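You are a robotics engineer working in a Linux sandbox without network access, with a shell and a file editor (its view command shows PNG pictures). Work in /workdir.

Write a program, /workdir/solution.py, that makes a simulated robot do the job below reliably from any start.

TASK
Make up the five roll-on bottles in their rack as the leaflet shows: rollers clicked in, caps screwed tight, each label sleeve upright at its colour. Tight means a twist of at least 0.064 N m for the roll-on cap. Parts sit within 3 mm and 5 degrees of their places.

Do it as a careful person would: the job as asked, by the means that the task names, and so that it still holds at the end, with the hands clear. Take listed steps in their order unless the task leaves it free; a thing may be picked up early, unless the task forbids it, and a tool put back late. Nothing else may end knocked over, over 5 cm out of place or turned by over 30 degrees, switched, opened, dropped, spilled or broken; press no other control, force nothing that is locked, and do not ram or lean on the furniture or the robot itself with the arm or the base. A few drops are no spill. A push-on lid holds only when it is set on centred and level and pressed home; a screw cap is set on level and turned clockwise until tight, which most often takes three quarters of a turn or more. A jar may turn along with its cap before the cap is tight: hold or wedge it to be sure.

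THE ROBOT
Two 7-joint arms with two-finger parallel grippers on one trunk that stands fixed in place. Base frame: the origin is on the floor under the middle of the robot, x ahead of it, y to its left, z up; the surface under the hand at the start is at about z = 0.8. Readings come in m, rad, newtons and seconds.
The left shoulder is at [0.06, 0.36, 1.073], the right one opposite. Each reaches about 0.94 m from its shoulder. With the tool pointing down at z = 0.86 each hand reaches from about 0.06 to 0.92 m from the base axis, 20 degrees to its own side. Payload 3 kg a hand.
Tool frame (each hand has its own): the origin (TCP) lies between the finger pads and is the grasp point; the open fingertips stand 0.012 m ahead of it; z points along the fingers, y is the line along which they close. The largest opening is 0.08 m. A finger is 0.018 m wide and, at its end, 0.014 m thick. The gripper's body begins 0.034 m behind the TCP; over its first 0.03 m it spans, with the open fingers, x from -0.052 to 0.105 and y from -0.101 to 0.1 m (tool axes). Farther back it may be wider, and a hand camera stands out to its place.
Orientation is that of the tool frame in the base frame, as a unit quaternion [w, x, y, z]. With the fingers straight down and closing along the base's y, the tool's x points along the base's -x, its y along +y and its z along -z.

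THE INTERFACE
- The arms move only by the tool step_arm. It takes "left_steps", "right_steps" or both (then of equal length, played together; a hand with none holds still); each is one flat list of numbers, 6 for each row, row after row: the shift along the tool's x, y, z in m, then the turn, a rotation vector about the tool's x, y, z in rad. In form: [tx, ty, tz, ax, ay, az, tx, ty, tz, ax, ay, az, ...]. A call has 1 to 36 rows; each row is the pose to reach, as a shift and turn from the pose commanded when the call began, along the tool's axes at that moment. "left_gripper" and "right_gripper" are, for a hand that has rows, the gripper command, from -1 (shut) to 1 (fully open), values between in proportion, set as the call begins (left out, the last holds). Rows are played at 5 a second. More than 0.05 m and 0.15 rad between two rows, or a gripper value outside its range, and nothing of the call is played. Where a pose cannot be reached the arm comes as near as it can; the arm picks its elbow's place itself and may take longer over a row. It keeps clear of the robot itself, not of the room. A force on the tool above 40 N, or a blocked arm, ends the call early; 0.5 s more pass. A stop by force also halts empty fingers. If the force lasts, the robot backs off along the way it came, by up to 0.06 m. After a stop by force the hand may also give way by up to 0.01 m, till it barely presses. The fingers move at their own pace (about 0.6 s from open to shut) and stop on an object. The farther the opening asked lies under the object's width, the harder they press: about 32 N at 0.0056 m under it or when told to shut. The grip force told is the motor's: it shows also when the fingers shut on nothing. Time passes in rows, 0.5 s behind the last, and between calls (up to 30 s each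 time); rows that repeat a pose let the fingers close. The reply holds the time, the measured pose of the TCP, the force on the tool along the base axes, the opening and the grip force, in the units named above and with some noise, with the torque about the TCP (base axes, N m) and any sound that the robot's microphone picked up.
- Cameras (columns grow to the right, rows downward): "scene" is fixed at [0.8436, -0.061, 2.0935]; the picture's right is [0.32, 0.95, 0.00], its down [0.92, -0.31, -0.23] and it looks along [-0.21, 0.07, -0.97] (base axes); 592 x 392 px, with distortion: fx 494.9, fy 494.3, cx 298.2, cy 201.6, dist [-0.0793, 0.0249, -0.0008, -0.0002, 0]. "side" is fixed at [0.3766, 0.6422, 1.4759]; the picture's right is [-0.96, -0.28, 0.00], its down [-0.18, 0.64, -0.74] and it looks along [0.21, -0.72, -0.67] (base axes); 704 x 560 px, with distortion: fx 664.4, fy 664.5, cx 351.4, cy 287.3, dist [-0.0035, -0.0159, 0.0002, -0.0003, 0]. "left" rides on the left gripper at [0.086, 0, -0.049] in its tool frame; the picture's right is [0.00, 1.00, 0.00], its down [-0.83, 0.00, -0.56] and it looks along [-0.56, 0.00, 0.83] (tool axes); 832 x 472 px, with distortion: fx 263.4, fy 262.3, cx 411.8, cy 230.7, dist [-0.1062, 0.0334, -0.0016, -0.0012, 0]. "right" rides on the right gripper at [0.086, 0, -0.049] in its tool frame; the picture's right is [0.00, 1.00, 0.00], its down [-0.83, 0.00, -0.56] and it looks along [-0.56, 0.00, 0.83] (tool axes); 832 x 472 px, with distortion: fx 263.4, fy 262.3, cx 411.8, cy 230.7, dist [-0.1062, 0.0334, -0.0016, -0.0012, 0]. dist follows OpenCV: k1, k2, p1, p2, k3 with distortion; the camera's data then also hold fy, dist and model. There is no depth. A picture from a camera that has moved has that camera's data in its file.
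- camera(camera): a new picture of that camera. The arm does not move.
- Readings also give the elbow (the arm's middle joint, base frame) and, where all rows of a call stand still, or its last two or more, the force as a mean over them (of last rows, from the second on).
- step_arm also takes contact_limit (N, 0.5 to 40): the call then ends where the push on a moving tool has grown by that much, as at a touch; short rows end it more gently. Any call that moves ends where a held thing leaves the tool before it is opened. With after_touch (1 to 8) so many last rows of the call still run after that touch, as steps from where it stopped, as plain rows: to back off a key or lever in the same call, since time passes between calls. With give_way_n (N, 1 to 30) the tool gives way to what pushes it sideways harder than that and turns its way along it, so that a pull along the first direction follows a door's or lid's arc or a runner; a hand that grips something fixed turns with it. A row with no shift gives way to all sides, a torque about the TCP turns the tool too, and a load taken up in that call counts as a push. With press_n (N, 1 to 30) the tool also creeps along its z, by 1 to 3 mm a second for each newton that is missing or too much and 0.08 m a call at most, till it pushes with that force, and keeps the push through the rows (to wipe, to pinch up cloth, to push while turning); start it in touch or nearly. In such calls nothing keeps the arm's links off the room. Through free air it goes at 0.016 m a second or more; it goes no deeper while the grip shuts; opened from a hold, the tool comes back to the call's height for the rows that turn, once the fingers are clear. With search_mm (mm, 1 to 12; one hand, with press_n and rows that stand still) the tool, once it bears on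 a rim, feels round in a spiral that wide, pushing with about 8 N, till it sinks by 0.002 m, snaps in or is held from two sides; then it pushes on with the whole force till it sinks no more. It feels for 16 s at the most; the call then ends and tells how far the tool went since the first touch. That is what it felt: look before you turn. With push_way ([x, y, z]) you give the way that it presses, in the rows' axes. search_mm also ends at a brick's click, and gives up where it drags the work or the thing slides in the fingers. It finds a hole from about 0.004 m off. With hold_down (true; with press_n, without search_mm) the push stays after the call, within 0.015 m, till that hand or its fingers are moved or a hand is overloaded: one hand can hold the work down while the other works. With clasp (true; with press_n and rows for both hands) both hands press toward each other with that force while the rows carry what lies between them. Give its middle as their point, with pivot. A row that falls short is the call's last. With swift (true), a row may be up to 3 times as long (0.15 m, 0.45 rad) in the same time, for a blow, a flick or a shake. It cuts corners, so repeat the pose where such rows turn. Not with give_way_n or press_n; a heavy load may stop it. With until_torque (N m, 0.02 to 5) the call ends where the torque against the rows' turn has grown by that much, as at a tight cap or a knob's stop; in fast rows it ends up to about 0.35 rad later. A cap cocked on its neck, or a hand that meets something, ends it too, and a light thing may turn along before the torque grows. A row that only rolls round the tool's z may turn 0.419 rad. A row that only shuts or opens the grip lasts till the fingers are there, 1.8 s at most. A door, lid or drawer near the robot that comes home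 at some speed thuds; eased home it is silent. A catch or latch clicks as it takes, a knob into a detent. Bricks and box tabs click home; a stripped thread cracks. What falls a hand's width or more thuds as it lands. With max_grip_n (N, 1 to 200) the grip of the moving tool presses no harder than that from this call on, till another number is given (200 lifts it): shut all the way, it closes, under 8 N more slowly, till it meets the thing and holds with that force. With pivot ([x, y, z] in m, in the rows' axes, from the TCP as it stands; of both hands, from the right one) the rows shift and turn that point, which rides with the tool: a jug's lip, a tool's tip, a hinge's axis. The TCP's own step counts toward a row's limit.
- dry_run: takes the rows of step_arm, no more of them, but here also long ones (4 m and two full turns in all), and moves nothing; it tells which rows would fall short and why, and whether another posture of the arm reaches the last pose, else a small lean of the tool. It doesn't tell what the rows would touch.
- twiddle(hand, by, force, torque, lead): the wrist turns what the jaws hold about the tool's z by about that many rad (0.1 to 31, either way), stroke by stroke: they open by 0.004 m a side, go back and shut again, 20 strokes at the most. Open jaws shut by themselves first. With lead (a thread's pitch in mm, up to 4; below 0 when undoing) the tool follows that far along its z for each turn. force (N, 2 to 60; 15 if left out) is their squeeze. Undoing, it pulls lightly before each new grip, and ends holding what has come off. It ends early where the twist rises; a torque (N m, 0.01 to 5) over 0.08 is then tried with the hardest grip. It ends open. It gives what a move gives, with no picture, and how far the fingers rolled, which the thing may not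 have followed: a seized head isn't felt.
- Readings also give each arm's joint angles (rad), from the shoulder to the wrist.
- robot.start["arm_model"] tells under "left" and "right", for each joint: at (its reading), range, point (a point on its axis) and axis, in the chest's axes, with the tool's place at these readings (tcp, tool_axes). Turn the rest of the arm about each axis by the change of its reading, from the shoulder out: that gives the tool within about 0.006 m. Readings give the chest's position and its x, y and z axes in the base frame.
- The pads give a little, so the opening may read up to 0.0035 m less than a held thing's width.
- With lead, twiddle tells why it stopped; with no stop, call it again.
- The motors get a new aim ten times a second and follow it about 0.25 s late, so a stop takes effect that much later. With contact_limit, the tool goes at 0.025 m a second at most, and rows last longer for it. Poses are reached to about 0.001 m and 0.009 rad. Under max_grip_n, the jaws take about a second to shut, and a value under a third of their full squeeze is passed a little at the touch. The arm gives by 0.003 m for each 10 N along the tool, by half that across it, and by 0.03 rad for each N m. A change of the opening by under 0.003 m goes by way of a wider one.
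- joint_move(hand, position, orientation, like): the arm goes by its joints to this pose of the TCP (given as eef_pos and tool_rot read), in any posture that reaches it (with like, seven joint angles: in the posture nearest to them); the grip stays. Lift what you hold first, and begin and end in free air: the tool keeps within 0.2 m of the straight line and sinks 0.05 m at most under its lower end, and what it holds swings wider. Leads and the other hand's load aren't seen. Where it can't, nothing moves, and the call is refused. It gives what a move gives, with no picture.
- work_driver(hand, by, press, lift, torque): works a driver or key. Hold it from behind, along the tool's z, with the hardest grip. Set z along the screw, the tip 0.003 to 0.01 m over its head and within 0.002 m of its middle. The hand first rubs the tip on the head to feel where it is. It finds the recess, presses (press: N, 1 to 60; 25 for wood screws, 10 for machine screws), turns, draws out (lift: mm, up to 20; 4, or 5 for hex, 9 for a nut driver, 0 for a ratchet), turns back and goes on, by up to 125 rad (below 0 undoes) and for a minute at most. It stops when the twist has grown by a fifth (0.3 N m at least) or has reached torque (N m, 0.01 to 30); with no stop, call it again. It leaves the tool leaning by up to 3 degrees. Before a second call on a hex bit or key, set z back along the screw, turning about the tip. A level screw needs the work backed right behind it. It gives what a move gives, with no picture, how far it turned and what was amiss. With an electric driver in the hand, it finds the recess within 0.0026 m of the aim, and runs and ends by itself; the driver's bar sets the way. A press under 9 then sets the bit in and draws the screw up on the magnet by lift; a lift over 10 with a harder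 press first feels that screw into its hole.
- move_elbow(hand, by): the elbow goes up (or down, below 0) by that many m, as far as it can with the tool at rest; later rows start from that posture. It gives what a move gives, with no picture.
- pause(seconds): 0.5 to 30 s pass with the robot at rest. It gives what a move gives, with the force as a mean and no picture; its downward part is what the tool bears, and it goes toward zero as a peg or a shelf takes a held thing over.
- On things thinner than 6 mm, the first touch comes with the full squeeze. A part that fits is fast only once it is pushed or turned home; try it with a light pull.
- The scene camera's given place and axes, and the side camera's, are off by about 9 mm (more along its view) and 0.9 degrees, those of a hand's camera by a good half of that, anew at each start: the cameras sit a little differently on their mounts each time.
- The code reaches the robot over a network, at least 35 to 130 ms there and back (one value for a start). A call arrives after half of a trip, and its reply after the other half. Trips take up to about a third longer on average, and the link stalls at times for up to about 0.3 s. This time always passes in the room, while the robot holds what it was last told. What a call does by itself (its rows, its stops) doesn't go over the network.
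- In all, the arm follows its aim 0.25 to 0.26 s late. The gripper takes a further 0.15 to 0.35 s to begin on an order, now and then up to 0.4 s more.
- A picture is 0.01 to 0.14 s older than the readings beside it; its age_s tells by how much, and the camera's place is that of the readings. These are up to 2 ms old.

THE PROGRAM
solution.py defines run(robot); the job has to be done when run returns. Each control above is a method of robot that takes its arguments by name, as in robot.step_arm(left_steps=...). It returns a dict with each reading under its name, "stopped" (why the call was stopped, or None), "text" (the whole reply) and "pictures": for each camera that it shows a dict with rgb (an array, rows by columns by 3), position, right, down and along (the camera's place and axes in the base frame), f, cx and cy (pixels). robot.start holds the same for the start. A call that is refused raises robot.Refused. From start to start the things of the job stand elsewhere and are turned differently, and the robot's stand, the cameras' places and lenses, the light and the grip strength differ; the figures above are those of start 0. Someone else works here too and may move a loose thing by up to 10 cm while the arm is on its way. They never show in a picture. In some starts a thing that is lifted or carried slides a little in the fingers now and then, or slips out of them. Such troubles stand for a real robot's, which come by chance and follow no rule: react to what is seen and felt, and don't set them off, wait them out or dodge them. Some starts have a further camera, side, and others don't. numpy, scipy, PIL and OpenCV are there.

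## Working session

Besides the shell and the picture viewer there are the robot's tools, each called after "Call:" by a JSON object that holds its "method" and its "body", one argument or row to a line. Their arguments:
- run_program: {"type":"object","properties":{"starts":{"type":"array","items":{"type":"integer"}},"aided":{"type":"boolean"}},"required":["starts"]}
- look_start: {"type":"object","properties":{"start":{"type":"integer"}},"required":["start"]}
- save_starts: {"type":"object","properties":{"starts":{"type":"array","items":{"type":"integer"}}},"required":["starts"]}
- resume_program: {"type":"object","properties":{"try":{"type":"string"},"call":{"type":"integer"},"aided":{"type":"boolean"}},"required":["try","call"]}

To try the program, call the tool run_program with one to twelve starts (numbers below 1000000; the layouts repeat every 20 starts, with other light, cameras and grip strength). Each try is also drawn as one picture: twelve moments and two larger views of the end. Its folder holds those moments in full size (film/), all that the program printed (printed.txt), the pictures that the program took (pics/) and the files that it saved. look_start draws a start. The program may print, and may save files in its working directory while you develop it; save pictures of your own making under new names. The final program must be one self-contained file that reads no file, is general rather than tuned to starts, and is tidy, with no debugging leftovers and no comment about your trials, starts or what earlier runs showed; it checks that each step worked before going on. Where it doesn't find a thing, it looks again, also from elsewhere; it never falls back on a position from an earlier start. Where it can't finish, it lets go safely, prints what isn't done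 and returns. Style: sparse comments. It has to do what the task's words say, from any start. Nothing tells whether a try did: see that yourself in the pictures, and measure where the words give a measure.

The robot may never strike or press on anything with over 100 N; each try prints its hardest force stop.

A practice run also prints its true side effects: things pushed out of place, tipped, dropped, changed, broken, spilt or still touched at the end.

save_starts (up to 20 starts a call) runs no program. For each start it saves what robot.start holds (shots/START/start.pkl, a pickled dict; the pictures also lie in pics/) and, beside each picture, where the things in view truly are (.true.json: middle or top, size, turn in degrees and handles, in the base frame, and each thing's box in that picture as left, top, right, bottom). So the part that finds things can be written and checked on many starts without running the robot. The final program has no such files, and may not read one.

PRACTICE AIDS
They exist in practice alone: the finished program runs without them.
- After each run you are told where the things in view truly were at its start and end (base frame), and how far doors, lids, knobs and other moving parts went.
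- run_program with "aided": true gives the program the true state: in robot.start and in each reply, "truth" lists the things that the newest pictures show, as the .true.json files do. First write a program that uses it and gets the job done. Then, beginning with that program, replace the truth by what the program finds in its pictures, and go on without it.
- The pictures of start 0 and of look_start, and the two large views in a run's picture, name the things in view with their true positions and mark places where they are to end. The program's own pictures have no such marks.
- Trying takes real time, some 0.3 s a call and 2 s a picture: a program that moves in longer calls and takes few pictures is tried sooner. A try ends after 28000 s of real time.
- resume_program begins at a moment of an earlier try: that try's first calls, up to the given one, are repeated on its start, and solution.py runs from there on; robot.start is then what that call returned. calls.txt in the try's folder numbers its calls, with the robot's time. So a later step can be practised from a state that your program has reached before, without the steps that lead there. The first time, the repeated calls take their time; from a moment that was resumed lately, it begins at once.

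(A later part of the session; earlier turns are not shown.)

```bash
cd /workdir && cat src/a_head.py src/b_view.py src/c_rack.py
```

```text
"""Make up five roll-on bottles in their rack: bottles, rollers, caps, then label sleeves."""
from collections import Counter
from dataclasses import dataclass, field

import cv2
import numpy as np
from scipy.ndimage import gaussian_filter1d
from scipy.optimize import least_squares, linear_sum_assignment
from scipy.spatial import cKDTree
from scipy.spatial.transform import Rotation

MM = 1e-3
TABLE_ABOUT = 0.8
UP = np.array([0.0, 0.0, 1.0])
TOOL_DOWN = np.diag([-1.0, 1.0, -1.0])
CAMERA_PLACE = np.array([0.086, 0.0, -0.049])
CAMERA_AXES = np.array([[0, 1, 0], [-0.8269, 0, -0.5624], [-0.5624, 0, 0.8269]]).T
TIP, WIDE = 12 * MM, 80 * MM
WRIST_BACK, WRIST_ASIDE, WRIST_TURN, STRETCH = 0.207, 0.088, 2.55, 0.708

RACK_HALF = np.array([130, 33]) * MM
RACK_HEIGHT = 28 * MM
HOLE_PITCH, HOLE_ROW, HOLE_RADIUS = 50 * MM, 8 * MM, 12.6 * MM
LABEL_ROW, LABEL_HALF = -21 * MM, np.array([22.1, 9.0]) * MM
LEAFLET_HALF_WIDTH, LEAFLET_SLOPE, CLUTTER_HEIGHT = 0.23, 0.35, 13 * MM

# The steps in the leaflet's order, with the height of each part's foot over the table once it is in place.
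SEATS = {"bottle": 8 * MM, "roller": 68 * MM, "cap": 64 * MM, "sleeve": 28 * MM}
MOUTHS = {"bottle": 28 * MM, "roller": 76 * MM, "cap": 92 * MM, "sleeve": 96 * MM}
RELEASE_SHORT = {"bottle": [0, 8 * MM], "roller": [1 * MM], "cap": [7 * MM], "sleeve": [16 * MM, 30 * MM, 45 * MM]}
# Middle and half width of the hue in degrees, and least saturation.
HUES = {"purple": (283, 28, 0.2), "green": (112, 35, 0.2), "yellow": (51, 8, 0.55), "pink": (354, 13, 0.2),
        "blue": (205, 28, 0.2)}
CAP_GRIP, CAP_TURN, CAP_LEAD, CAP_TORQUE = 26 * MM, 4 * np.pi, 3 * MM / (2 * np.pi), 0.11
AMPLE_ROOM, MOST_SETBACKS = 12 * MM, 6
# Distance ahead, height over the table and outward yaw of the hand in successive surveys.
SWEEPS = [(0.57, 0.19, 0), (0.65, 0.17, 0.4), (0.53, 0.16, -0.3)]
# Shift from the middle of the rack's top, yaw and lean.
CALIBRATION_VIEWS = [([-0.04, 0.07, 0.1], 1.1, 0), ([-0.04, 0.05, 0.1], -0.6, 0), ([-0.06, 0, 0.12], 0, -0.35),
                     ([-0.04, -0.07, 0.1], -1.1, 0), ([-0.03, -0.06, 0.09], 0.3, 0)]


def unit(v):
    return v / np.maximum(np.linalg.norm(v, axis=-1, keepdims=True), 1e-12)


def ramp(x, zero, one):
    return np.clip((x - zero) / (one - zero), 0, 1)


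def wrap(angle):
    return (angle + np.pi) % (2 * np.pi) - np.pi


def spin(yaw):
    return Rotation.from_euler("z", yaw).as_matrix()


def turned(vector):
    return Rotation.from_rotvec(vector).as_matrix()


def apart(a, b):
    return np.linalg.norm(np.asarray(a)[..., :2] - np.asarray(b)[..., :2], axis=-1)


def at(point, z):
    return np.array([point[0], point[1], z])


def grid(low, high, step, z):
    x, y = np.meshgrid(np.arange(low[0], high[0] + 1e-9, step), np.arange(low[1], high[1] + 1e-9, step),
                       indexing="ij")
    return np.dstack([x, y, np.full(x.shape, z)])


class View:
    """A picture from a hand camera; mount holds the six corrections to that camera's given pose."""

    def __init__(self, picture, offset, mount, gap):
        self.rgb = np.ascontiguousarray(picture["rgb"], np.uint8)
        self.focal = np.array([picture["f"], picture.get("fy", picture["f"])])
        self.middle = np.array([picture["cx"], picture["cy"]])
        self.dist = np.array(picture.get("dist", np.zeros(5)), float)
        u, _, vt = np.linalg.svd(np.array([picture["right"], picture["down"], picture["along"]]).T)
        self.given = np.array(picture["position"]) + offset, u @ vt
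        self.mount, self.gap = mount, gap
        self.maps = {}

    def pose(self, mount=None):
        mount = self.mount if mount is None else mount
        place, axes = self.given
        return place + axes @ mount[:3], axes @ turned(mount[3:])

    @property
    def eye(self):
        return self.pose()[0]

    def project(self, points, mount=None):
        place, axes = self.pose(mount)
        local = (points - place) @ axes
        depth = np.maximum(local[..., 2], 1e-3)
        x, y = local[..., 0] / depth, local[..., 1] / depth
        k1, k2, p1, p2, k3 = self.dist
        r = np.minimum(x * x + y * y, 5.0)
        gain = 1 + r * (k1 + r * (k2 + r * k3))
        bent = [x * gain + 2 * p1 * x * y + p2 * (r + 2 * x * x), y * gain + p1 * (r + 2 * y * y) + 2 * p2 * x * y]
        return np.stack(bent, -1) * self.focal + self.middle

    def rays(self, pixels):
        flat = ((pixels - self.middle) / self.focal).reshape(-1, 1, 2)
        flat = cv2.undistortPointsIter(flat, np.eye(3), self.dist, None, None, (3, 40, 1e-9)).reshape(-1, 2)
        return unit(np.c_[flat, np.ones(len(flat))] @ self.pose()[1].T)

    def sample(self, name, pixels):
        if name not in self.maps:
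            self.maps[name] = self.draw(name)
        flat = np.clip(pixels, -9, 9999).reshape(-1, 2).astype(np.float32)
        block = np.pad(flat, ((0, 1024 - len(flat) % 1024), (0, 0))).reshape(-1, 1024, 2)
        image = self.maps[name]
        values = cv2.remap(image, block, None, cv2.INTER_CUBIC if name == "rgb" else cv2.INTER_LINEAR)
        return values.reshape(-1, *image.shape[2:])[:len(flat)].reshape(*pixels.shape[:-1], *image.shape[2:])

    def draw(self, name):
        if name == "rgb":
            return self.rgb.astype(np.float32)
        if name == "detail":
            shade = np.log(self.rgb.mean(2, dtype=np.float32) + 20)
            return cv2.GaussianBlur(shade, (0, 0), 1.5) - cv2.GaussianBlur(shade, (0, 0), 8)
        return self.free_of_gripper() if name == "free" else likeness(self.rgb, name)

    def free_of_gripper(self):
        place, axes = self.given
        tool = axes @ CAMERA_AXES.T
        mask = np.zeros(self.rgb.shape[:2], np.float32)
        palm = self.project(place + tool @ ([0.022, 0, -0.032] - CAMERA_PLACE))
        mask[4:min(int(palm[1]), len(mask) - 4), 4:-4] = 1
        for side in (-1, 1):
            for section in ([(2, 14), (17, 14), (2, -10), (21, -10)], [(3, -8), (21, -5), (33, -20), (33, -40), (8, -40)]):
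                corners = np.array([[x * MM, side * (self.gap / 2 + y * MM), z * MM] for y, z in section for x in (-12, 12)])
                hull = cv2.convexHull(self.project(place + (corners - CAMERA_PLACE) @ tool.T).round().astype(np.int32))
                cv2.fillConvexPoly(mask, hull, 0)
        return mask

    def shows(self, points, parts=()):
        """Which points lie in the picture, hidden neither by the gripper nor by the given parts."""
        seen = self.sample("free", self.project(points)) > 0.5
        for part in parts:
            seen &= ~part.hides(self.eye, points)
        return seen

    def across(self, points, tangents, outward):
        """Pixels of contour points and the outward normals of the contour there."""
        pixels = self.project(points)
        along = unit(self.project(points + tangents * 1e-4) - pixels)
        normals = np.stack([-along[..., 1], along[..., 0]], -1)
        sign = ((self.project(points + outward * 1e-4) - pixels) * normals).sum(-1, keepdims=True)
        return pixels, np.where(sign < 0, -normals, normals)

    def edges(self, pixels, normals, reach, brighter=False):
        """The strongest nearby edge along each normal: its pixel and whether there is one."""
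        steps = np.arange(-reach - 2, reach + 2.01, 0.25)
        colours = self.sample("rgb", pixels[:, None] + steps[:, None] * normals[:, None])
        slope = gaussian_filter1d(colours, 2.5, axis=1, order=1) * 4
        strength = slope.mean(2) if brighter else np.sqrt((slope ** 2).mean(2))
        inner = strength[:, 8:-8]
        peaks = (inner >= strength[:, 7:-9]) & (inner >= strength[:, 9:-7])
        best = (inner * peaks * np.exp(-(steps[8:-8] / reach) ** 2)).argmax(1) + 8
        before, peak, after = (strength[np.arange(len(best)), best + k] for k in (-1, 0, 1))
        shift = steps[best] + 0.25 * np.clip(0.5 * (before - after) / (before - 2 * peak + after - 1e-6), -1, 1)
        return pixels + shift[:, None] * normals, (peak > 2.5) & (peak >= before) & (peak >= after)


def likeness(rgb, name):
    """How much each pixel looks like the named material, from 0 to 1."""
    hue, saturation, value = cv2.split(cv2.cvtColor(rgb.astype(np.float32) / 255, cv2.COLOR_RGB2HSV))

    def relative(channel):
        small = cv2.resize(channel, None, fx=1 / 8, fy=1 / 8, interpolation=cv2.INTER_AREA)
        around = cv2.medianBlur((small * 255).astype(np.uint8), 15)
        return channel * 255 / (cv2.resize(around, channel.shape[::-1]) + 1.0)

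    if name in HUES:
        middle, width, vivid = HUES[name]
        like = ramp(abs((hue - middle + 180) % 360 - 180), 1.4 * width, 0.8 * width) * \
            ramp(saturation - 0.15 * (value > 0.97), vivid - 0.12, vivid)
    elif name == "roller":
        like = np.maximum(ramp(relative(saturation), 0.8, 0.55), ramp(saturation, 0.35, 0.25)) * ramp(value, 0.2, 0.35)
    elif name == "bottle":
        like = np.maximum(ramp(value, 0.7, 0.5), ramp(relative(value), 0.85, 0.65))
        like *= ramp(saturation, 0.55, 0.72) * ramp(abs(hue - 13), 20, 13)
    elif name == "cap":
        like = np.maximum(ramp(value, 0.45, 0.3), ramp(relative(value), 0.7, 0.5))
        like *= np.maximum(ramp(saturation, 0.9, 0.75), ramp(value, 0.14, 0.08))
    elif name == "grey":
        like = ramp(value, 0.65, 0.5) * np.maximum(ramp(saturation, 0.55, 0.4), ramp(value, 0.14, 0.08))
    else:
        like = ramp(value, 0.6, 0.4)
    return like.astype(np.float32)


def rack_contours():
    """Edge points of the holes and labels on the rack's top, their normals toward the brighter side, their hole."""
    rows = []
    for hole in range(5):
        x = (hole - 2) * HOLE_PITCH
        for angle in np.arange(20) * np.pi / 10:
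            c, s = np.cos(angle), np.sin(angle)
            rows.append([x + HOLE_RADIUS * c, HOLE_ROW + HOLE_RADIUS * s, 0, c, s, 0, hole])
        for side in (-1, 1):
            for t in np.linspace(-0.88, 0.88, 12):
                rows.append([x + t * LABEL_HALF[0], LABEL_ROW + side * LABEL_HALF[1], 0.35 * MM, 0, -side, 0, -1])
            for t in (-0.8, -0.65, -0.5, 0.5, 0.65, 0.8):
                rows.append([x + side * LABEL_HALF[0], LABEL_ROW + t * LABEL_HALF[1], 0.35 * MM, -side, 0, 0, -1])
    rows = np.array(rows)
    return rows[:, :3], rows[:, 3:6], rows[:, 6]


RACK_POINTS, RACK_NORMALS, RACK_POINT_HOLE = rack_contours()
LABEL_SPOTS = np.array([[[(hole - 2) * HOLE_PITCH + x * MM, LABEL_ROW + y * MM, 0]
                         for x in (-17, 0, 17) for y in (-5.5, 5.5)] for hole in range(5)])
BODY_SPOTS = np.array([[x * HOLE_PITCH / 2, y * MM, 0] for x in range(-5, 6) for y in (-4, 10, 24)])


@dataclass
class Rack:
    top: np.ndarray
    yaw: float

    def world(self, local):
        return self.top + np.asarray(local) @ spin(self.yaw).T

    def hole(self, index):
        return self.world([(index - 2) * HOLE_PITCH, HOLE_ROW, 0])

    def surface(self):
        return self.world(grid(-RACK_HALF, RACK_HALF, 6.5 * MM, 0).reshape(-1, 3))

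    def flipped(self):
        return Rack(self.world([0, 2 * LABEL_ROW, 0]), wrap(self.yaw + np.pi))

    def distance(self, points):
        local = (np.asarray(points) - self.top) @ spin(self.yaw)
        return np.linalg.norm(np.maximum(abs(local[..., :2]) - RACK_HALF, 0), axis=-1)


def mean_likeness(views, name, points, parts=()):
    """Likeness at the points, averaged over the last axis and over the views that show them."""
    total = weight = 0
    for view in views:
        seen = view.shows(points, parts)
        total = total + (view.sample(name, view.project(points)) * seen).sum(-1)
        weight = weight + seen.sum(-1)
    return total / (weight + 0.5)


def label_colours(views, rack):
    scores = np.array([mean_likeness(views, name, rack.world(LABEL_SPOTS)) for name in HUES]).T
    return [list(HUES)[k] for k in linear_sum_assignment(-scores)[1]]


def search_rack(views, z):
    """The pose at which five labels of five colours lie beside a dark bar."""
    spots = grid((0.3, -0.7), (1.0, 0.7), 3 * MM, z).reshape(-1, 1, 3)
    marks = np.max([mean_likeness(views, name, spots) for name in ("purple", "blue")], 0)
    seeds = spots[np.argsort(-marks)[:min(400, (marks > 0.25).sum())], 0]
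    best, found = 0.2, None
    for yaw in np.radians(np.arange(0, 360, 3)) if len(seeds) else ():
        labels = LABEL_SPOTS @ spin(yaw).T
        tops = (seeds[:, None] - labels.mean(1)).reshape(-1, 3)
        dark = mean_likeness(views, "dark", tops[:, None] + BODY_SPOTS @ spin(yaw).T)
        tops, dark = tops[dark > 0.5], dark[dark > 0.5]
        if len(tops):
            score = dark * np.mean([mean_likeness(views, name, tops[:, None, None] + labels).max(1) for name in HUES], 0)
            if score.max() > best:
                best, found = score.max(), Rack(tops[score.argmax()], yaw)
    if found is None:
        return None
    return max(found, found.flipped(), key=lambda rack: sum(align_rack(view, rack)[1] for view in views))


def rack_edges(view, rack, reach, parts):
    points, normals = rack.world(RACK_POINTS), RACK_NORMALS @ spin(rack.yaw).T
    pixels, across = view.across(points, np.cross(normals, UP), normals)
    found, good = view.edges(pixels, across, reach, brighter=True)
    seen = view.shows(points, parts)
    return found, across, good & seen, seen.sum()


def align_rack(view, rack, parts=(), span=12 * MM):
    """Slide and turn the rack to where its edges meet the most contrast."""
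    seen = view.shows(rack.world(RACK_POINTS), parts)
    shifts = grid((-span, -span), (span, span), 1.2 * MM, 0).reshape(-1, 1, 3)
    best, found = 0, rack
    for yaw in rack.yaw + np.radians(np.arange(-4, 4.1, 1)) if seen.any() else ():
        points, normals = Rack(rack.top, yaw).world(RACK_POINTS[seen]), RACK_NORMALS[seen] @ spin(yaw).T
        across = view.across(points, np.cross(normals, UP), normals)[1]
        pixels = view.project(points + shifts)
        step = (view.sample("rgb", pixels + 1.5 * across) - view.sample("rgb", pixels - 1.5 * across)).mean(-1)
        score = np.clip(step, -15, 40).sum(1)
        if score.max() > best:
            best, found = score.max(), Rack(rack.top + shifts[score.argmax(), 0], yaw)
    return found, best


def fit_rack(view, rack, parts=()):
    """The rack's exact pose near the given one, or None if it is not there."""
    rack = align_rack(view, rack, parts)[0]
    for reach in (3, 2, 1.5):
        found, across, good, seen = rack_edges(view, rack, reach, parts)
        if good.sum() < 25:
            return None

        def errors(x):
            moved = Rack(rack.top + at(x, 0) * MM, rack.yaw + x[2] / 100)
            return np.r_[((view.project(moved.world(RACK_POINTS)) - found) * across).sum(1)[good] + x[3], x[3]]

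        fit = least_squares(errors, np.zeros(4), loss="cauchy", f_scale=0.3)
        rack = Rack(rack.top + at(fit.x, 0) * MM, rack.yaw + fit.x[2] / 100)
    return rack if (abs(fit.fun) < 0.6).sum() > 0.55 * seen else None


def calibrate(views, rack):
    """Fit the camera's mount to views of the rack; gives the rack, or None if the views do not agree."""
    racks = [align_rack(view, rack, span=18 * MM)[0] for view in views]
    z, x = rack.top[2], np.r_[views[0].mount, rack.top[:2], rack.yaw, 0, 0]
    for reach in (5, 4, 3, 2, 1.5):
        edges = [rack_edges(view, guess, reach, ()) for view, guess in zip(views, racks)]

        def errors(x):
            points = Rack(at(x[6:], z), x[8]).world(RACK_POINTS)
            swell = np.where(RACK_POINT_HOLE < 0, x[9], x[10])
            return [(((view.project(points, x[:6]) - found) * across).sum(1) + swell)[good]
                    for view, (found, across, good, _) in zip(views, edges)]

        x = least_squares(lambda x: np.concatenate(errors(x) + [x[:6] * 30, x[9:]]), x, loss="cauchy",
                          f_scale=reach / 5, x_scale=np.r_[np.full(9, MM), 1, 1]).x
        views[0].mount[:] = x[:6]
        racks = [Rack(at(x[6:], z), x[8])] * len(views)
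    agree = [(abs(error) < 0.6).sum() / max(edge[3], 60) for error, edge in zip(errors(x), edges)]
    return racks[0] if min(agree) > 0.55 else None
```

```bash
cd /workdir && cat src/d_parts.py src/e_hand.py
```

```text
class Shape:
    """A solid of revolution: outline and rims as (radius, height) in mm, grip height, usual share of visible edges."""

    def __init__(self, outline, rims, grip, agreement):
        self.outline, self.rims = np.array(outline) * MM, np.array(rims) * MM
        self.radius, self.height = self.outline.max(0)
        self.grip, self.agreement = grip * MM, agreement
        flank = []
        for low, high in zip(self.outline, self.outline[1:]):
            count = int(round(np.linalg.norm(high - low) / self.height * 14))
            flank += [[*(low + (high - low) * (k + 0.5) / count), *unit(high - low)] for k in range(count)]
        self.flank = np.array(flank)

    def radius_at(self, height):
        return np.interp(height, self.outline[:, 1], self.outline[:, 0])


SLEEVE = Shape([(14.5, 0), (14.5, 26)], [(14.5, 0), (14.5, 26), (12.5, 26)], grip=24, agreement=0.8)
SHAPES = {
    "bottle": Shape([(10.6, 0), (12, 1.5), (12, 51.6), (9.5, 57), (9.5, 68)], [(11.4, 1), (12, 51.6), (7.3, 68)],
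                    grip=48, agreement=0.66),
    "roller": Shape([(5.2, 0), (6.3, 2), (6.3, 7.9), (8, 8), (8, 17), (6.2, 21), (4.7, 21.1), (3.3, 23), (1, 24)],
                    [(5.2, 0), (8, 8), (4.9, 21.1)], grip=20.5, agreement=0.72),
    "cap": Shape([(11.8, 0), (12, 30.5), (10.5, 32)], [(11.8, 0), (12, 30.5)], grip=24, agreement=0.87),
    **{colour: SLEEVE for colour in HUES},
}


@dataclass(eq=False)
class Part:
    kind: str
    foot: np.ndarray
    axis: np.ndarray = field(default_factory=UP.copy)

    @property
    def shape(self):
        return SHAPES[self.kind]

    @property
    def name(self):
        return f"{self.kind} sleeve" if self.kind in HUES else self.kind

    @property
    def middle(self):
        return self.along(self.shape.height / 2)

    def along(self, height):
        return self.foot + self.axis * height

    def moved(self, shift, turn=(0, 0, 0)):
        axis = turned(turn) @ self.axis
        return Part(self.kind, self.middle + shift - axis * self.shape.height / 2, axis)

    def distance(self, points):
        offset = points - self.foot
        height = offset @ self.axis
        radial = np.linalg.norm(offset - height[..., None] * self.axis, axis=-1) - self.shape.radius_at(height)
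        return np.maximum(radial, np.maximum(-height, height - self.shape.height))

    def overlaps(self, other):
        return self.distance(np.vstack([other.surface(), other.middle])).min() < -3 * MM

    def hides(self, eye, points, margin=1.5 * MM):
        rays = unit(points - eye)
        nearest = rays @ (self.middle - eye)
        size = np.hypot(self.shape.height / 2, self.shape.radius) + margin
        close = np.sum((self.middle - eye) ** 2) - nearest ** 2 < size ** 2
        depths = np.minimum(nearest[close, None] + np.linspace(-size, size, 30),
                            np.linalg.norm(points[close] - eye, axis=-1, keepdims=True))
        close[close] = (self.distance(eye + rays[close, None] * depths[..., None]) < margin).any(-1)
        return close

    def around(self, eye, angles):
        """Directions square to the axis, at the given angles from the side that faces the eye."""
        side = unit(np.cross(self.axis, eye - self.foot))[..., None, :]
        return np.cos(angles)[:, None] * np.cross(side, self.axis) + np.sin(angles)[:, None] * side

    def surface(self):
        radial = self.around(self.foot + [0.3, 0.2, 1], np.arange(12) * np.pi / 6)
        heights = np.linspace(0, self.shape.height - MM, int(self.shape.height / (12 * MM)) + 2)
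        return np.vstack([self.along(z + MM) + self.shape.radius_at(z) * radial for z in heights])

    def contour(self, eye):
        """Points of the edges seen from the eye, with their tangents and outward directions."""
        above = (eye - self.foot) @ self.axis
        away = np.linalg.norm(eye - self.along(above))
        r, z, dr, dz = self.shape.flank.T
        cosine = (r + dr / dz * (above - z)) / away
        r, z, dr, dz = np.tile(self.shape.flank[abs(cosine) < 1], (2, 1)).T[..., None]
        radial = self.around(eye, np.outer([-1, 1], np.arccos(cosine[abs(cosine) < 1])).ravel())
        edges = [(self.along(z) + r * radial, dr * radial + dz * self.axis, dz * radial - dr * self.axis)]
        radial = self.around(eye, np.arange(20) * np.pi / 10)
        edges += [(self.along(z) + r * radial, np.cross(self.axis, radial), radial) for r, z in self.shape.rims]
        points, tangents, outward = map(np.concatenate, zip(*edges))
        seen = ~self.hides(eye, points, -0.3 * MM)
        return points[seen], tangents[seen], outward[seen]

    def patches(self, eye):
        """Points on the side that faces the eye, and points just beside the part."""
        heights = np.repeat([0.25, 0.5, 0.75, 0.95], 4) * self.shape.height
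        radii = self.shape.radius_at(heights)[:, None]
        core = self.foot[..., None, :] + heights[:, None] * self.axis
        return (core + (radii - 1.2 * MM) * self.around(eye, np.tile([-0.9, -0.3, 0.3, 0.9], 4)),
                core[..., ::2, :] + (self.shape.radius + 6 * MM) * self.around(eye, np.tile([-1.57, 1.57], 4)))


def colour_match(views, part, others=()):
    """How much the part's place, and the place beside it, have the part's colour."""
    total, weight = [0, 0], [0, 0]
    for view in views:
        for k, points in enumerate(part.patches(view.eye)):
            seen = view.shows(points, others)
            total[k] = total[k] + (view.sample(part.kind, view.project(points)) * seen).sum(-1)
            weight[k] = weight[k] + seen.sum(-1)
    return total[0] / (weight[0] + 1), total[1] / (weight[1] + 1)


def visible_contours(views, part, others):
    for view in views:
        points, tangents, outward = part.contour(view.eye)
        seen = view.shows(points, others)
        if seen.mean() > 0.25:
            yield view, points[seen], *view.across(points[seen], tangents[seen], outward[seen])


def align_part(views, part, shifts, others=()):
    """Shift the part to where its edges meet the most contrast."""
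    contrast = [np.zeros((len(shifts), 1))]
    for view, points, _, across in visible_contours(views, part, others):
        pixels = view.project(points + shifts[:, None])
        step = view.sample("rgb", pixels + 1.2 * across) - view.sample("rgb", pixels - 1.2 * across)
        contrast.append(np.sqrt(np.minimum(np.linalg.norm(step, axis=-1), 90)))
    colour = colour_match(views, Part(part.kind, part.foot + shifts, part.axis))[0]
    score = np.hstack(contrast).mean(1) * (0.5 + colour)
    return part.moved(shifts[score.argmax()]), score.max()


def fit_part(views, part, freedom, others=()):
    """Fit the part's edges; each row of freedom is an allowed shift and turn. A true match scores about 1."""
    for reach in (3, 2, 1.5):
        edges = [(view, points, across, *view.edges(pixels, across, reach))
                 for view, points, pixels, across in visible_contours(views, part, others)]
        if sum(edge[4].sum() for edge in edges) < 10:
            return part, 0.0

        def errors(x):
            change = x[:-1] @ freedom
            turn, middle = turned(change[3:]), part.middle
            return np.concatenate([
                ((view.project((points - middle) @ turn.T + middle + change[:3]) - found) * across).sum(1)[good] + x[-1]
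                for view, points, across, found, good in edges] + [x[:-1] * 0.05, x[-1:] * 2])

        fit = least_squares(errors, np.zeros(len(freedom) + 1), loss="cauchy", f_scale=reach / 4, max_nfev=15)
        part = part.moved(*np.split(fit.x[:-1] @ freedom, 2))
    return part, (abs(fit.fun[:-len(fit.x)]) < 0.7).sum() / sum(len(edge[1]) for edge in edges) / part.shape.agreement


SLIDING = np.eye(6)[:2] * MM
SLIDING_AND_TURNING = np.vstack([SLIDING, np.eye(6)[5] / 20])


def locate(views, part, others=(), span=9 * MM):
    """The part's exact place on the table near the given one, and how well it matches there."""
    shifts = grid((-span, -span), (span, span), span / 7, 0).reshape(-1, 3)
    lying = abs(part.axis[2]) < 0.5
    guesses = [align_part(views, part.moved(0, UP * turn), shifts, others) for turn in ((-0.15, 0, 0.15) if lying else (0,))]
    part = max(guesses, key=lambda guess: guess[1])[0]
    part, agreement = fit_part(views, part, SLIDING_AND_TURNING if lying else SLIDING, others)
    inside, beside = colour_match(views, part, others)
    return part, agreement * ramp(inside - 0.5 * beside, 0.05, 0.3)


def locate_held(views, part, tool):
    """The pose of a part that may have slid and swung between the pads of a tool with these axes."""
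    shifts = grid((-14 * MM, -14 * MM), (14 * MM, 14 * MM), MM, 0).reshape(-1, 3)[:, [0, 2, 1]] @ tool.T
    guesses = [align_part(views, part.moved(0, tool[:, 1] * turn), shifts) for turn in np.linspace(-0.6, 0.6, 17)]
    freedom = np.vstack([np.eye(6)[:3] * MM, np.r_[0, 0, 0, tool[:, 1] / 20]])
    fits = [fit_part(views, guess, freedom) for guess, _ in sorted(guesses, key=lambda guess: -guess[1])[:3]]
    return max(fits, key=lambda fit: fit[1])


def candidates(views, kind, spots, axes, count, others):
    """The likeliest places of a part, by colour, among spots on the table."""
    shape, scores, poses = SHAPES[kind], [], []
    for axis in axes:
        middles = spots + UP * (shape.height / 2 if abs(axis[2]) > 0.5 else shape.radius)
        inside, beside = colour_match(views, Part(kind, middles - axis * shape.height / 2, axis), others)
        scores.append(inside - 0.8 * beside)
        poses.append(middles - axis * shape.height / 2)
    scores = np.array(scores)
    for _ in range(count):
        if not scores.size or scores.max() < 0.2:
            break
        way, spot = np.unravel_index(scores.argmax(), scores.shape)
        yield Part(kind, poses[way][spot], axes[way])
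        scores[np.ix_(np.array(axes) @ axes[way] > 0.5, apart(spots, spots[spot]) < 18 * MM)] = 0


class Setback(Exception):
    """A step did not go as planned."""


def required(found, complaint):
    if not found:
        raise Setback(complaint)
    return found


@dataclass
class Pose:
    """A place of the TCP; lean tips the fingers away from the camera's side."""
    place: np.ndarray
    yaw: float = 0.0
    lean: float = 0.0

    @property
    def axes(self):
        return Rotation.from_euler("ZY", [self.yaw, -self.lean]).as_matrix() @ TOOL_DOWN

    def shifted(self, shift):
        return Pose(self.place + shift, self.yaw, self.lean)

    def at_height(self, z):
        return Pose(at(self.place, z), self.yaw, self.lean)

    def way_to(self, goal, step, turn):
        shift, yaw, lean = goal.place - self.place, goal.yaw - self.yaw, goal.lean - self.lean
        count = int(max(np.linalg.norm(shift) / step, np.hypot(yaw, lean) / turn)) + 1
        return [Pose(self.place + shift * t, self.yaw + yaw * t, self.lean + lean * t)
                for t in np.arange(1, count + 1) / count]

    def to_world(self, part):
        return Part(part.kind, self.place + self.axes @ part.foot, self.axes @ part.axis)

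    def to_tool(self, part):
        return Part(part.kind, (part.foot - self.place) @ self.axes, part.axis @ self.axes)


class Hand:
    def __init__(self, robot, name):
        self.robot, self.name, self.side = robot, name, 1 if name == "left" else -1
        start = robot.start
        self.shoulder = np.add(start["chest position"], start["arm_model"][name]["point"][0])
        self.home = Pose(self.shoulder + [0.36, 0.06 * self.side, 0])
        self.mount, self.offsets, self.load, self.sounds = np.zeros(6), [], None, ""
        self.read(start)

    def read(self, reply):
        self.place = np.array(reply[f"{self.name}_eef_pos"])
        self.axes = Rotation.from_quat(np.roll(reply[f"{self.name}_tool_rot"], -1)).as_matrix()
        self.gap = reply[f"{self.name}_finger_gap"]
        self.force = np.array(reply[f"{self.name}_contact_force"])
        self.sounds += str(reply.get("heard", ""))

    def easiest_yaw(self, place):
        away = place - self.shoulder
        return np.arctan2(away[1], away[0]) - self.side * np.pi / 4

    def unwound(self, pose):
        middle = self.easiest_yaw(pose.place)
        return Pose(pose.place, middle + wrap(pose.yaw - middle), pose.lean)

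    @property
    def pose(self):
        yaw = np.arctan2(-self.axes[0, 1], self.axes[1, 1])
        return self.unwound(Pose(self.place, yaw, np.arctan2(-self.axes[2, 0], -self.axes[2, 2])))

    def reaches(self, pose, spare=0.0):
        along = pose.axes[:, 2]
        arm = pose.place - WRIST_BACK * along - self.shoulder
        stretch = np.hypot(arm @ along, np.linalg.norm(np.cross(arm, along)) - WRIST_ASIDE)
        return 0.25 < stretch < STRETCH - spare and abs(pose.yaw - self.easiest_yaw(pose.place)) < WRIST_TURN

    def within_reach(self, pose):
        while not self.reaches(pose, 0.01) and apart(pose.place, self.shoulder) > 0.5:
            pose = pose.shifted(unit(at(self.shoulder - pose.place, 0)) * 5 * MM)
        return pose

    def rows(self, poses):
        return [np.r_[(pose.place - self.place) @ self.axes, Rotation.from_matrix(self.axes.T @ pose.axes).as_rotvec()]
                for pose in poses]

    def play(self, rows, gap=None, **options):
        options[f"{self.name}_steps"] = np.ravel(rows).tolist()
        if gap is not None:
            options[f"{self.name}_gripper"] = float(np.clip(2 * gap / WIDE - 1, -1, 1))
        reply = self.robot.step_arm(**options)
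        self.read(reply)
        DEV.call(self, reply, options)  #DEV
        return reply["stopped"]

    def follow(self, poses, gap=None, **options):
        """Go through the poses; tells why the arm stopped early, if it did."""
        for first in range(0, len(poses), 20):
            stopped = self.play(self.rows(poses[first:first + 20]), gap, **options)
            if stopped:
                return stopped
        return None

    def go(self, *goals, gap=None):
        poses = [self.pose]
        for goal in goals:
            poses += poses[-1].way_to(goal, 0.025 if self.load else 0.04, 0.13) + [goal]
        stopped = self.follow(poses[1:], gap)
        if stopped or np.linalg.norm(self.place - goals[-1].place) > 8 * MM:
            raise Setback(f"the {self.name} arm stopped short: {stopped}")

    def settle(self, goal, within=0.25 * MM):
        for _ in range(5):
            if apart(self.place, goal.place) < within:
                break
            self.follow([goal] * 2)

    def lower(self, goal, force=3.0, step=3 * MM):
        """Go down gently; tells whether something was touched."""
        return bool(self.follow(self.pose.way_to(goal, step, 0.05), contact_limit=force))

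    def grip(self, gap):
        self.play(np.zeros((4, 6)), gap)

    def check_grip(self):
        if self.gap < self.load.shape.radius:
            name, self.load = self.load.name, None
            raise Setback(f"the {name} is not in the fingers")

    def look(self):
        picture = self.robot.camera(camera=self.name)["pictures"][self.name]
        self.offsets.append(self.place + self.axes @ CAMERA_PLACE - picture["position"])
        DEV.picture(self, picture)  #DEV
        return View(picture, np.mean(self.offsets, 0), self.mount, self.gap)


def gripper_boxes(gap):
    """Middles and half sizes, in the tool frame, of the fingers, palm, side block, camera, its strut and the wrist."""
    face = gap / 2 / MM
    finger = [(-9, 9, face, face + 14.5, -5, 12), (-10, 10, face, face + 17.5, -9, -5),
              (-10, 10, face, face + 21, -14, -9), (-11, 11, face + 3, face + 26, -34, -14)]
    boxes = finger + [(x0, x1, -y1, -y0, z0, z1) for x0, x1, y0, y1, z0, z1 in finger] + [
        (-20, 20, -102, 102, -107, -34), (-52, -20, -17, 17, -80, -44), (75, 97, -13, 13, -60, -46),
        (70, 108, -13, 13, -80, -60), (20, 70, -8, 8, -92, -62), (-48, 48, -90, 90, -260, -107)]
    boxes = np.reshape(boxes, (-1, 3, 2)) * MM
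    return boxes.mean(2), np.diff(boxes)[..., 0] / 2


def clearance(pose, gap, obstacles, table):
    """The least distance of the gripper from the obstacle points; negative if it would meet the table."""
    middles, halves = gripper_boxes(gap)
    axes = pose.axes
    if (pose.place[2] + middles @ axes[2] - halves @ abs(axes[2])).min() < table + 0.5 * MM:
        return -1.0
    local = (obstacles[apart(obstacles, pose.place) < 0.14 + 0.25 * abs(pose.lean)] - pose.place) @ axes
    return np.sqrt((np.maximum(abs(local[:, None] - middles) - halves, 0) ** 2).sum(-1).min(initial=1))


def poses_holding(load, goal):
    """The poses of the tool that bring a part held like this to the goal."""
    slant = np.arctan2(-load.axis[0], -load.axis[2])
    if abs(goal.axis[2]) > 0.5:
        ways = [(yaw, slant if goal.axis[2] > 0 else wrap(slant + np.pi)) for yaw in np.radians(np.arange(-180, 180, 6))]
    else:
        heading = np.arctan2(goal.axis[1], goal.axis[0])
        ways = [(heading, wrap(slant - np.pi / 2)), (heading + np.pi, wrap(slant + np.pi / 2))]
    poses = [Pose(goal.foot, yaw, lean) for yaw, lean in ways if abs(lean) < 1]
    return [pose.shifted(-pose.axes @ load.foot) for pose in poses]
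```

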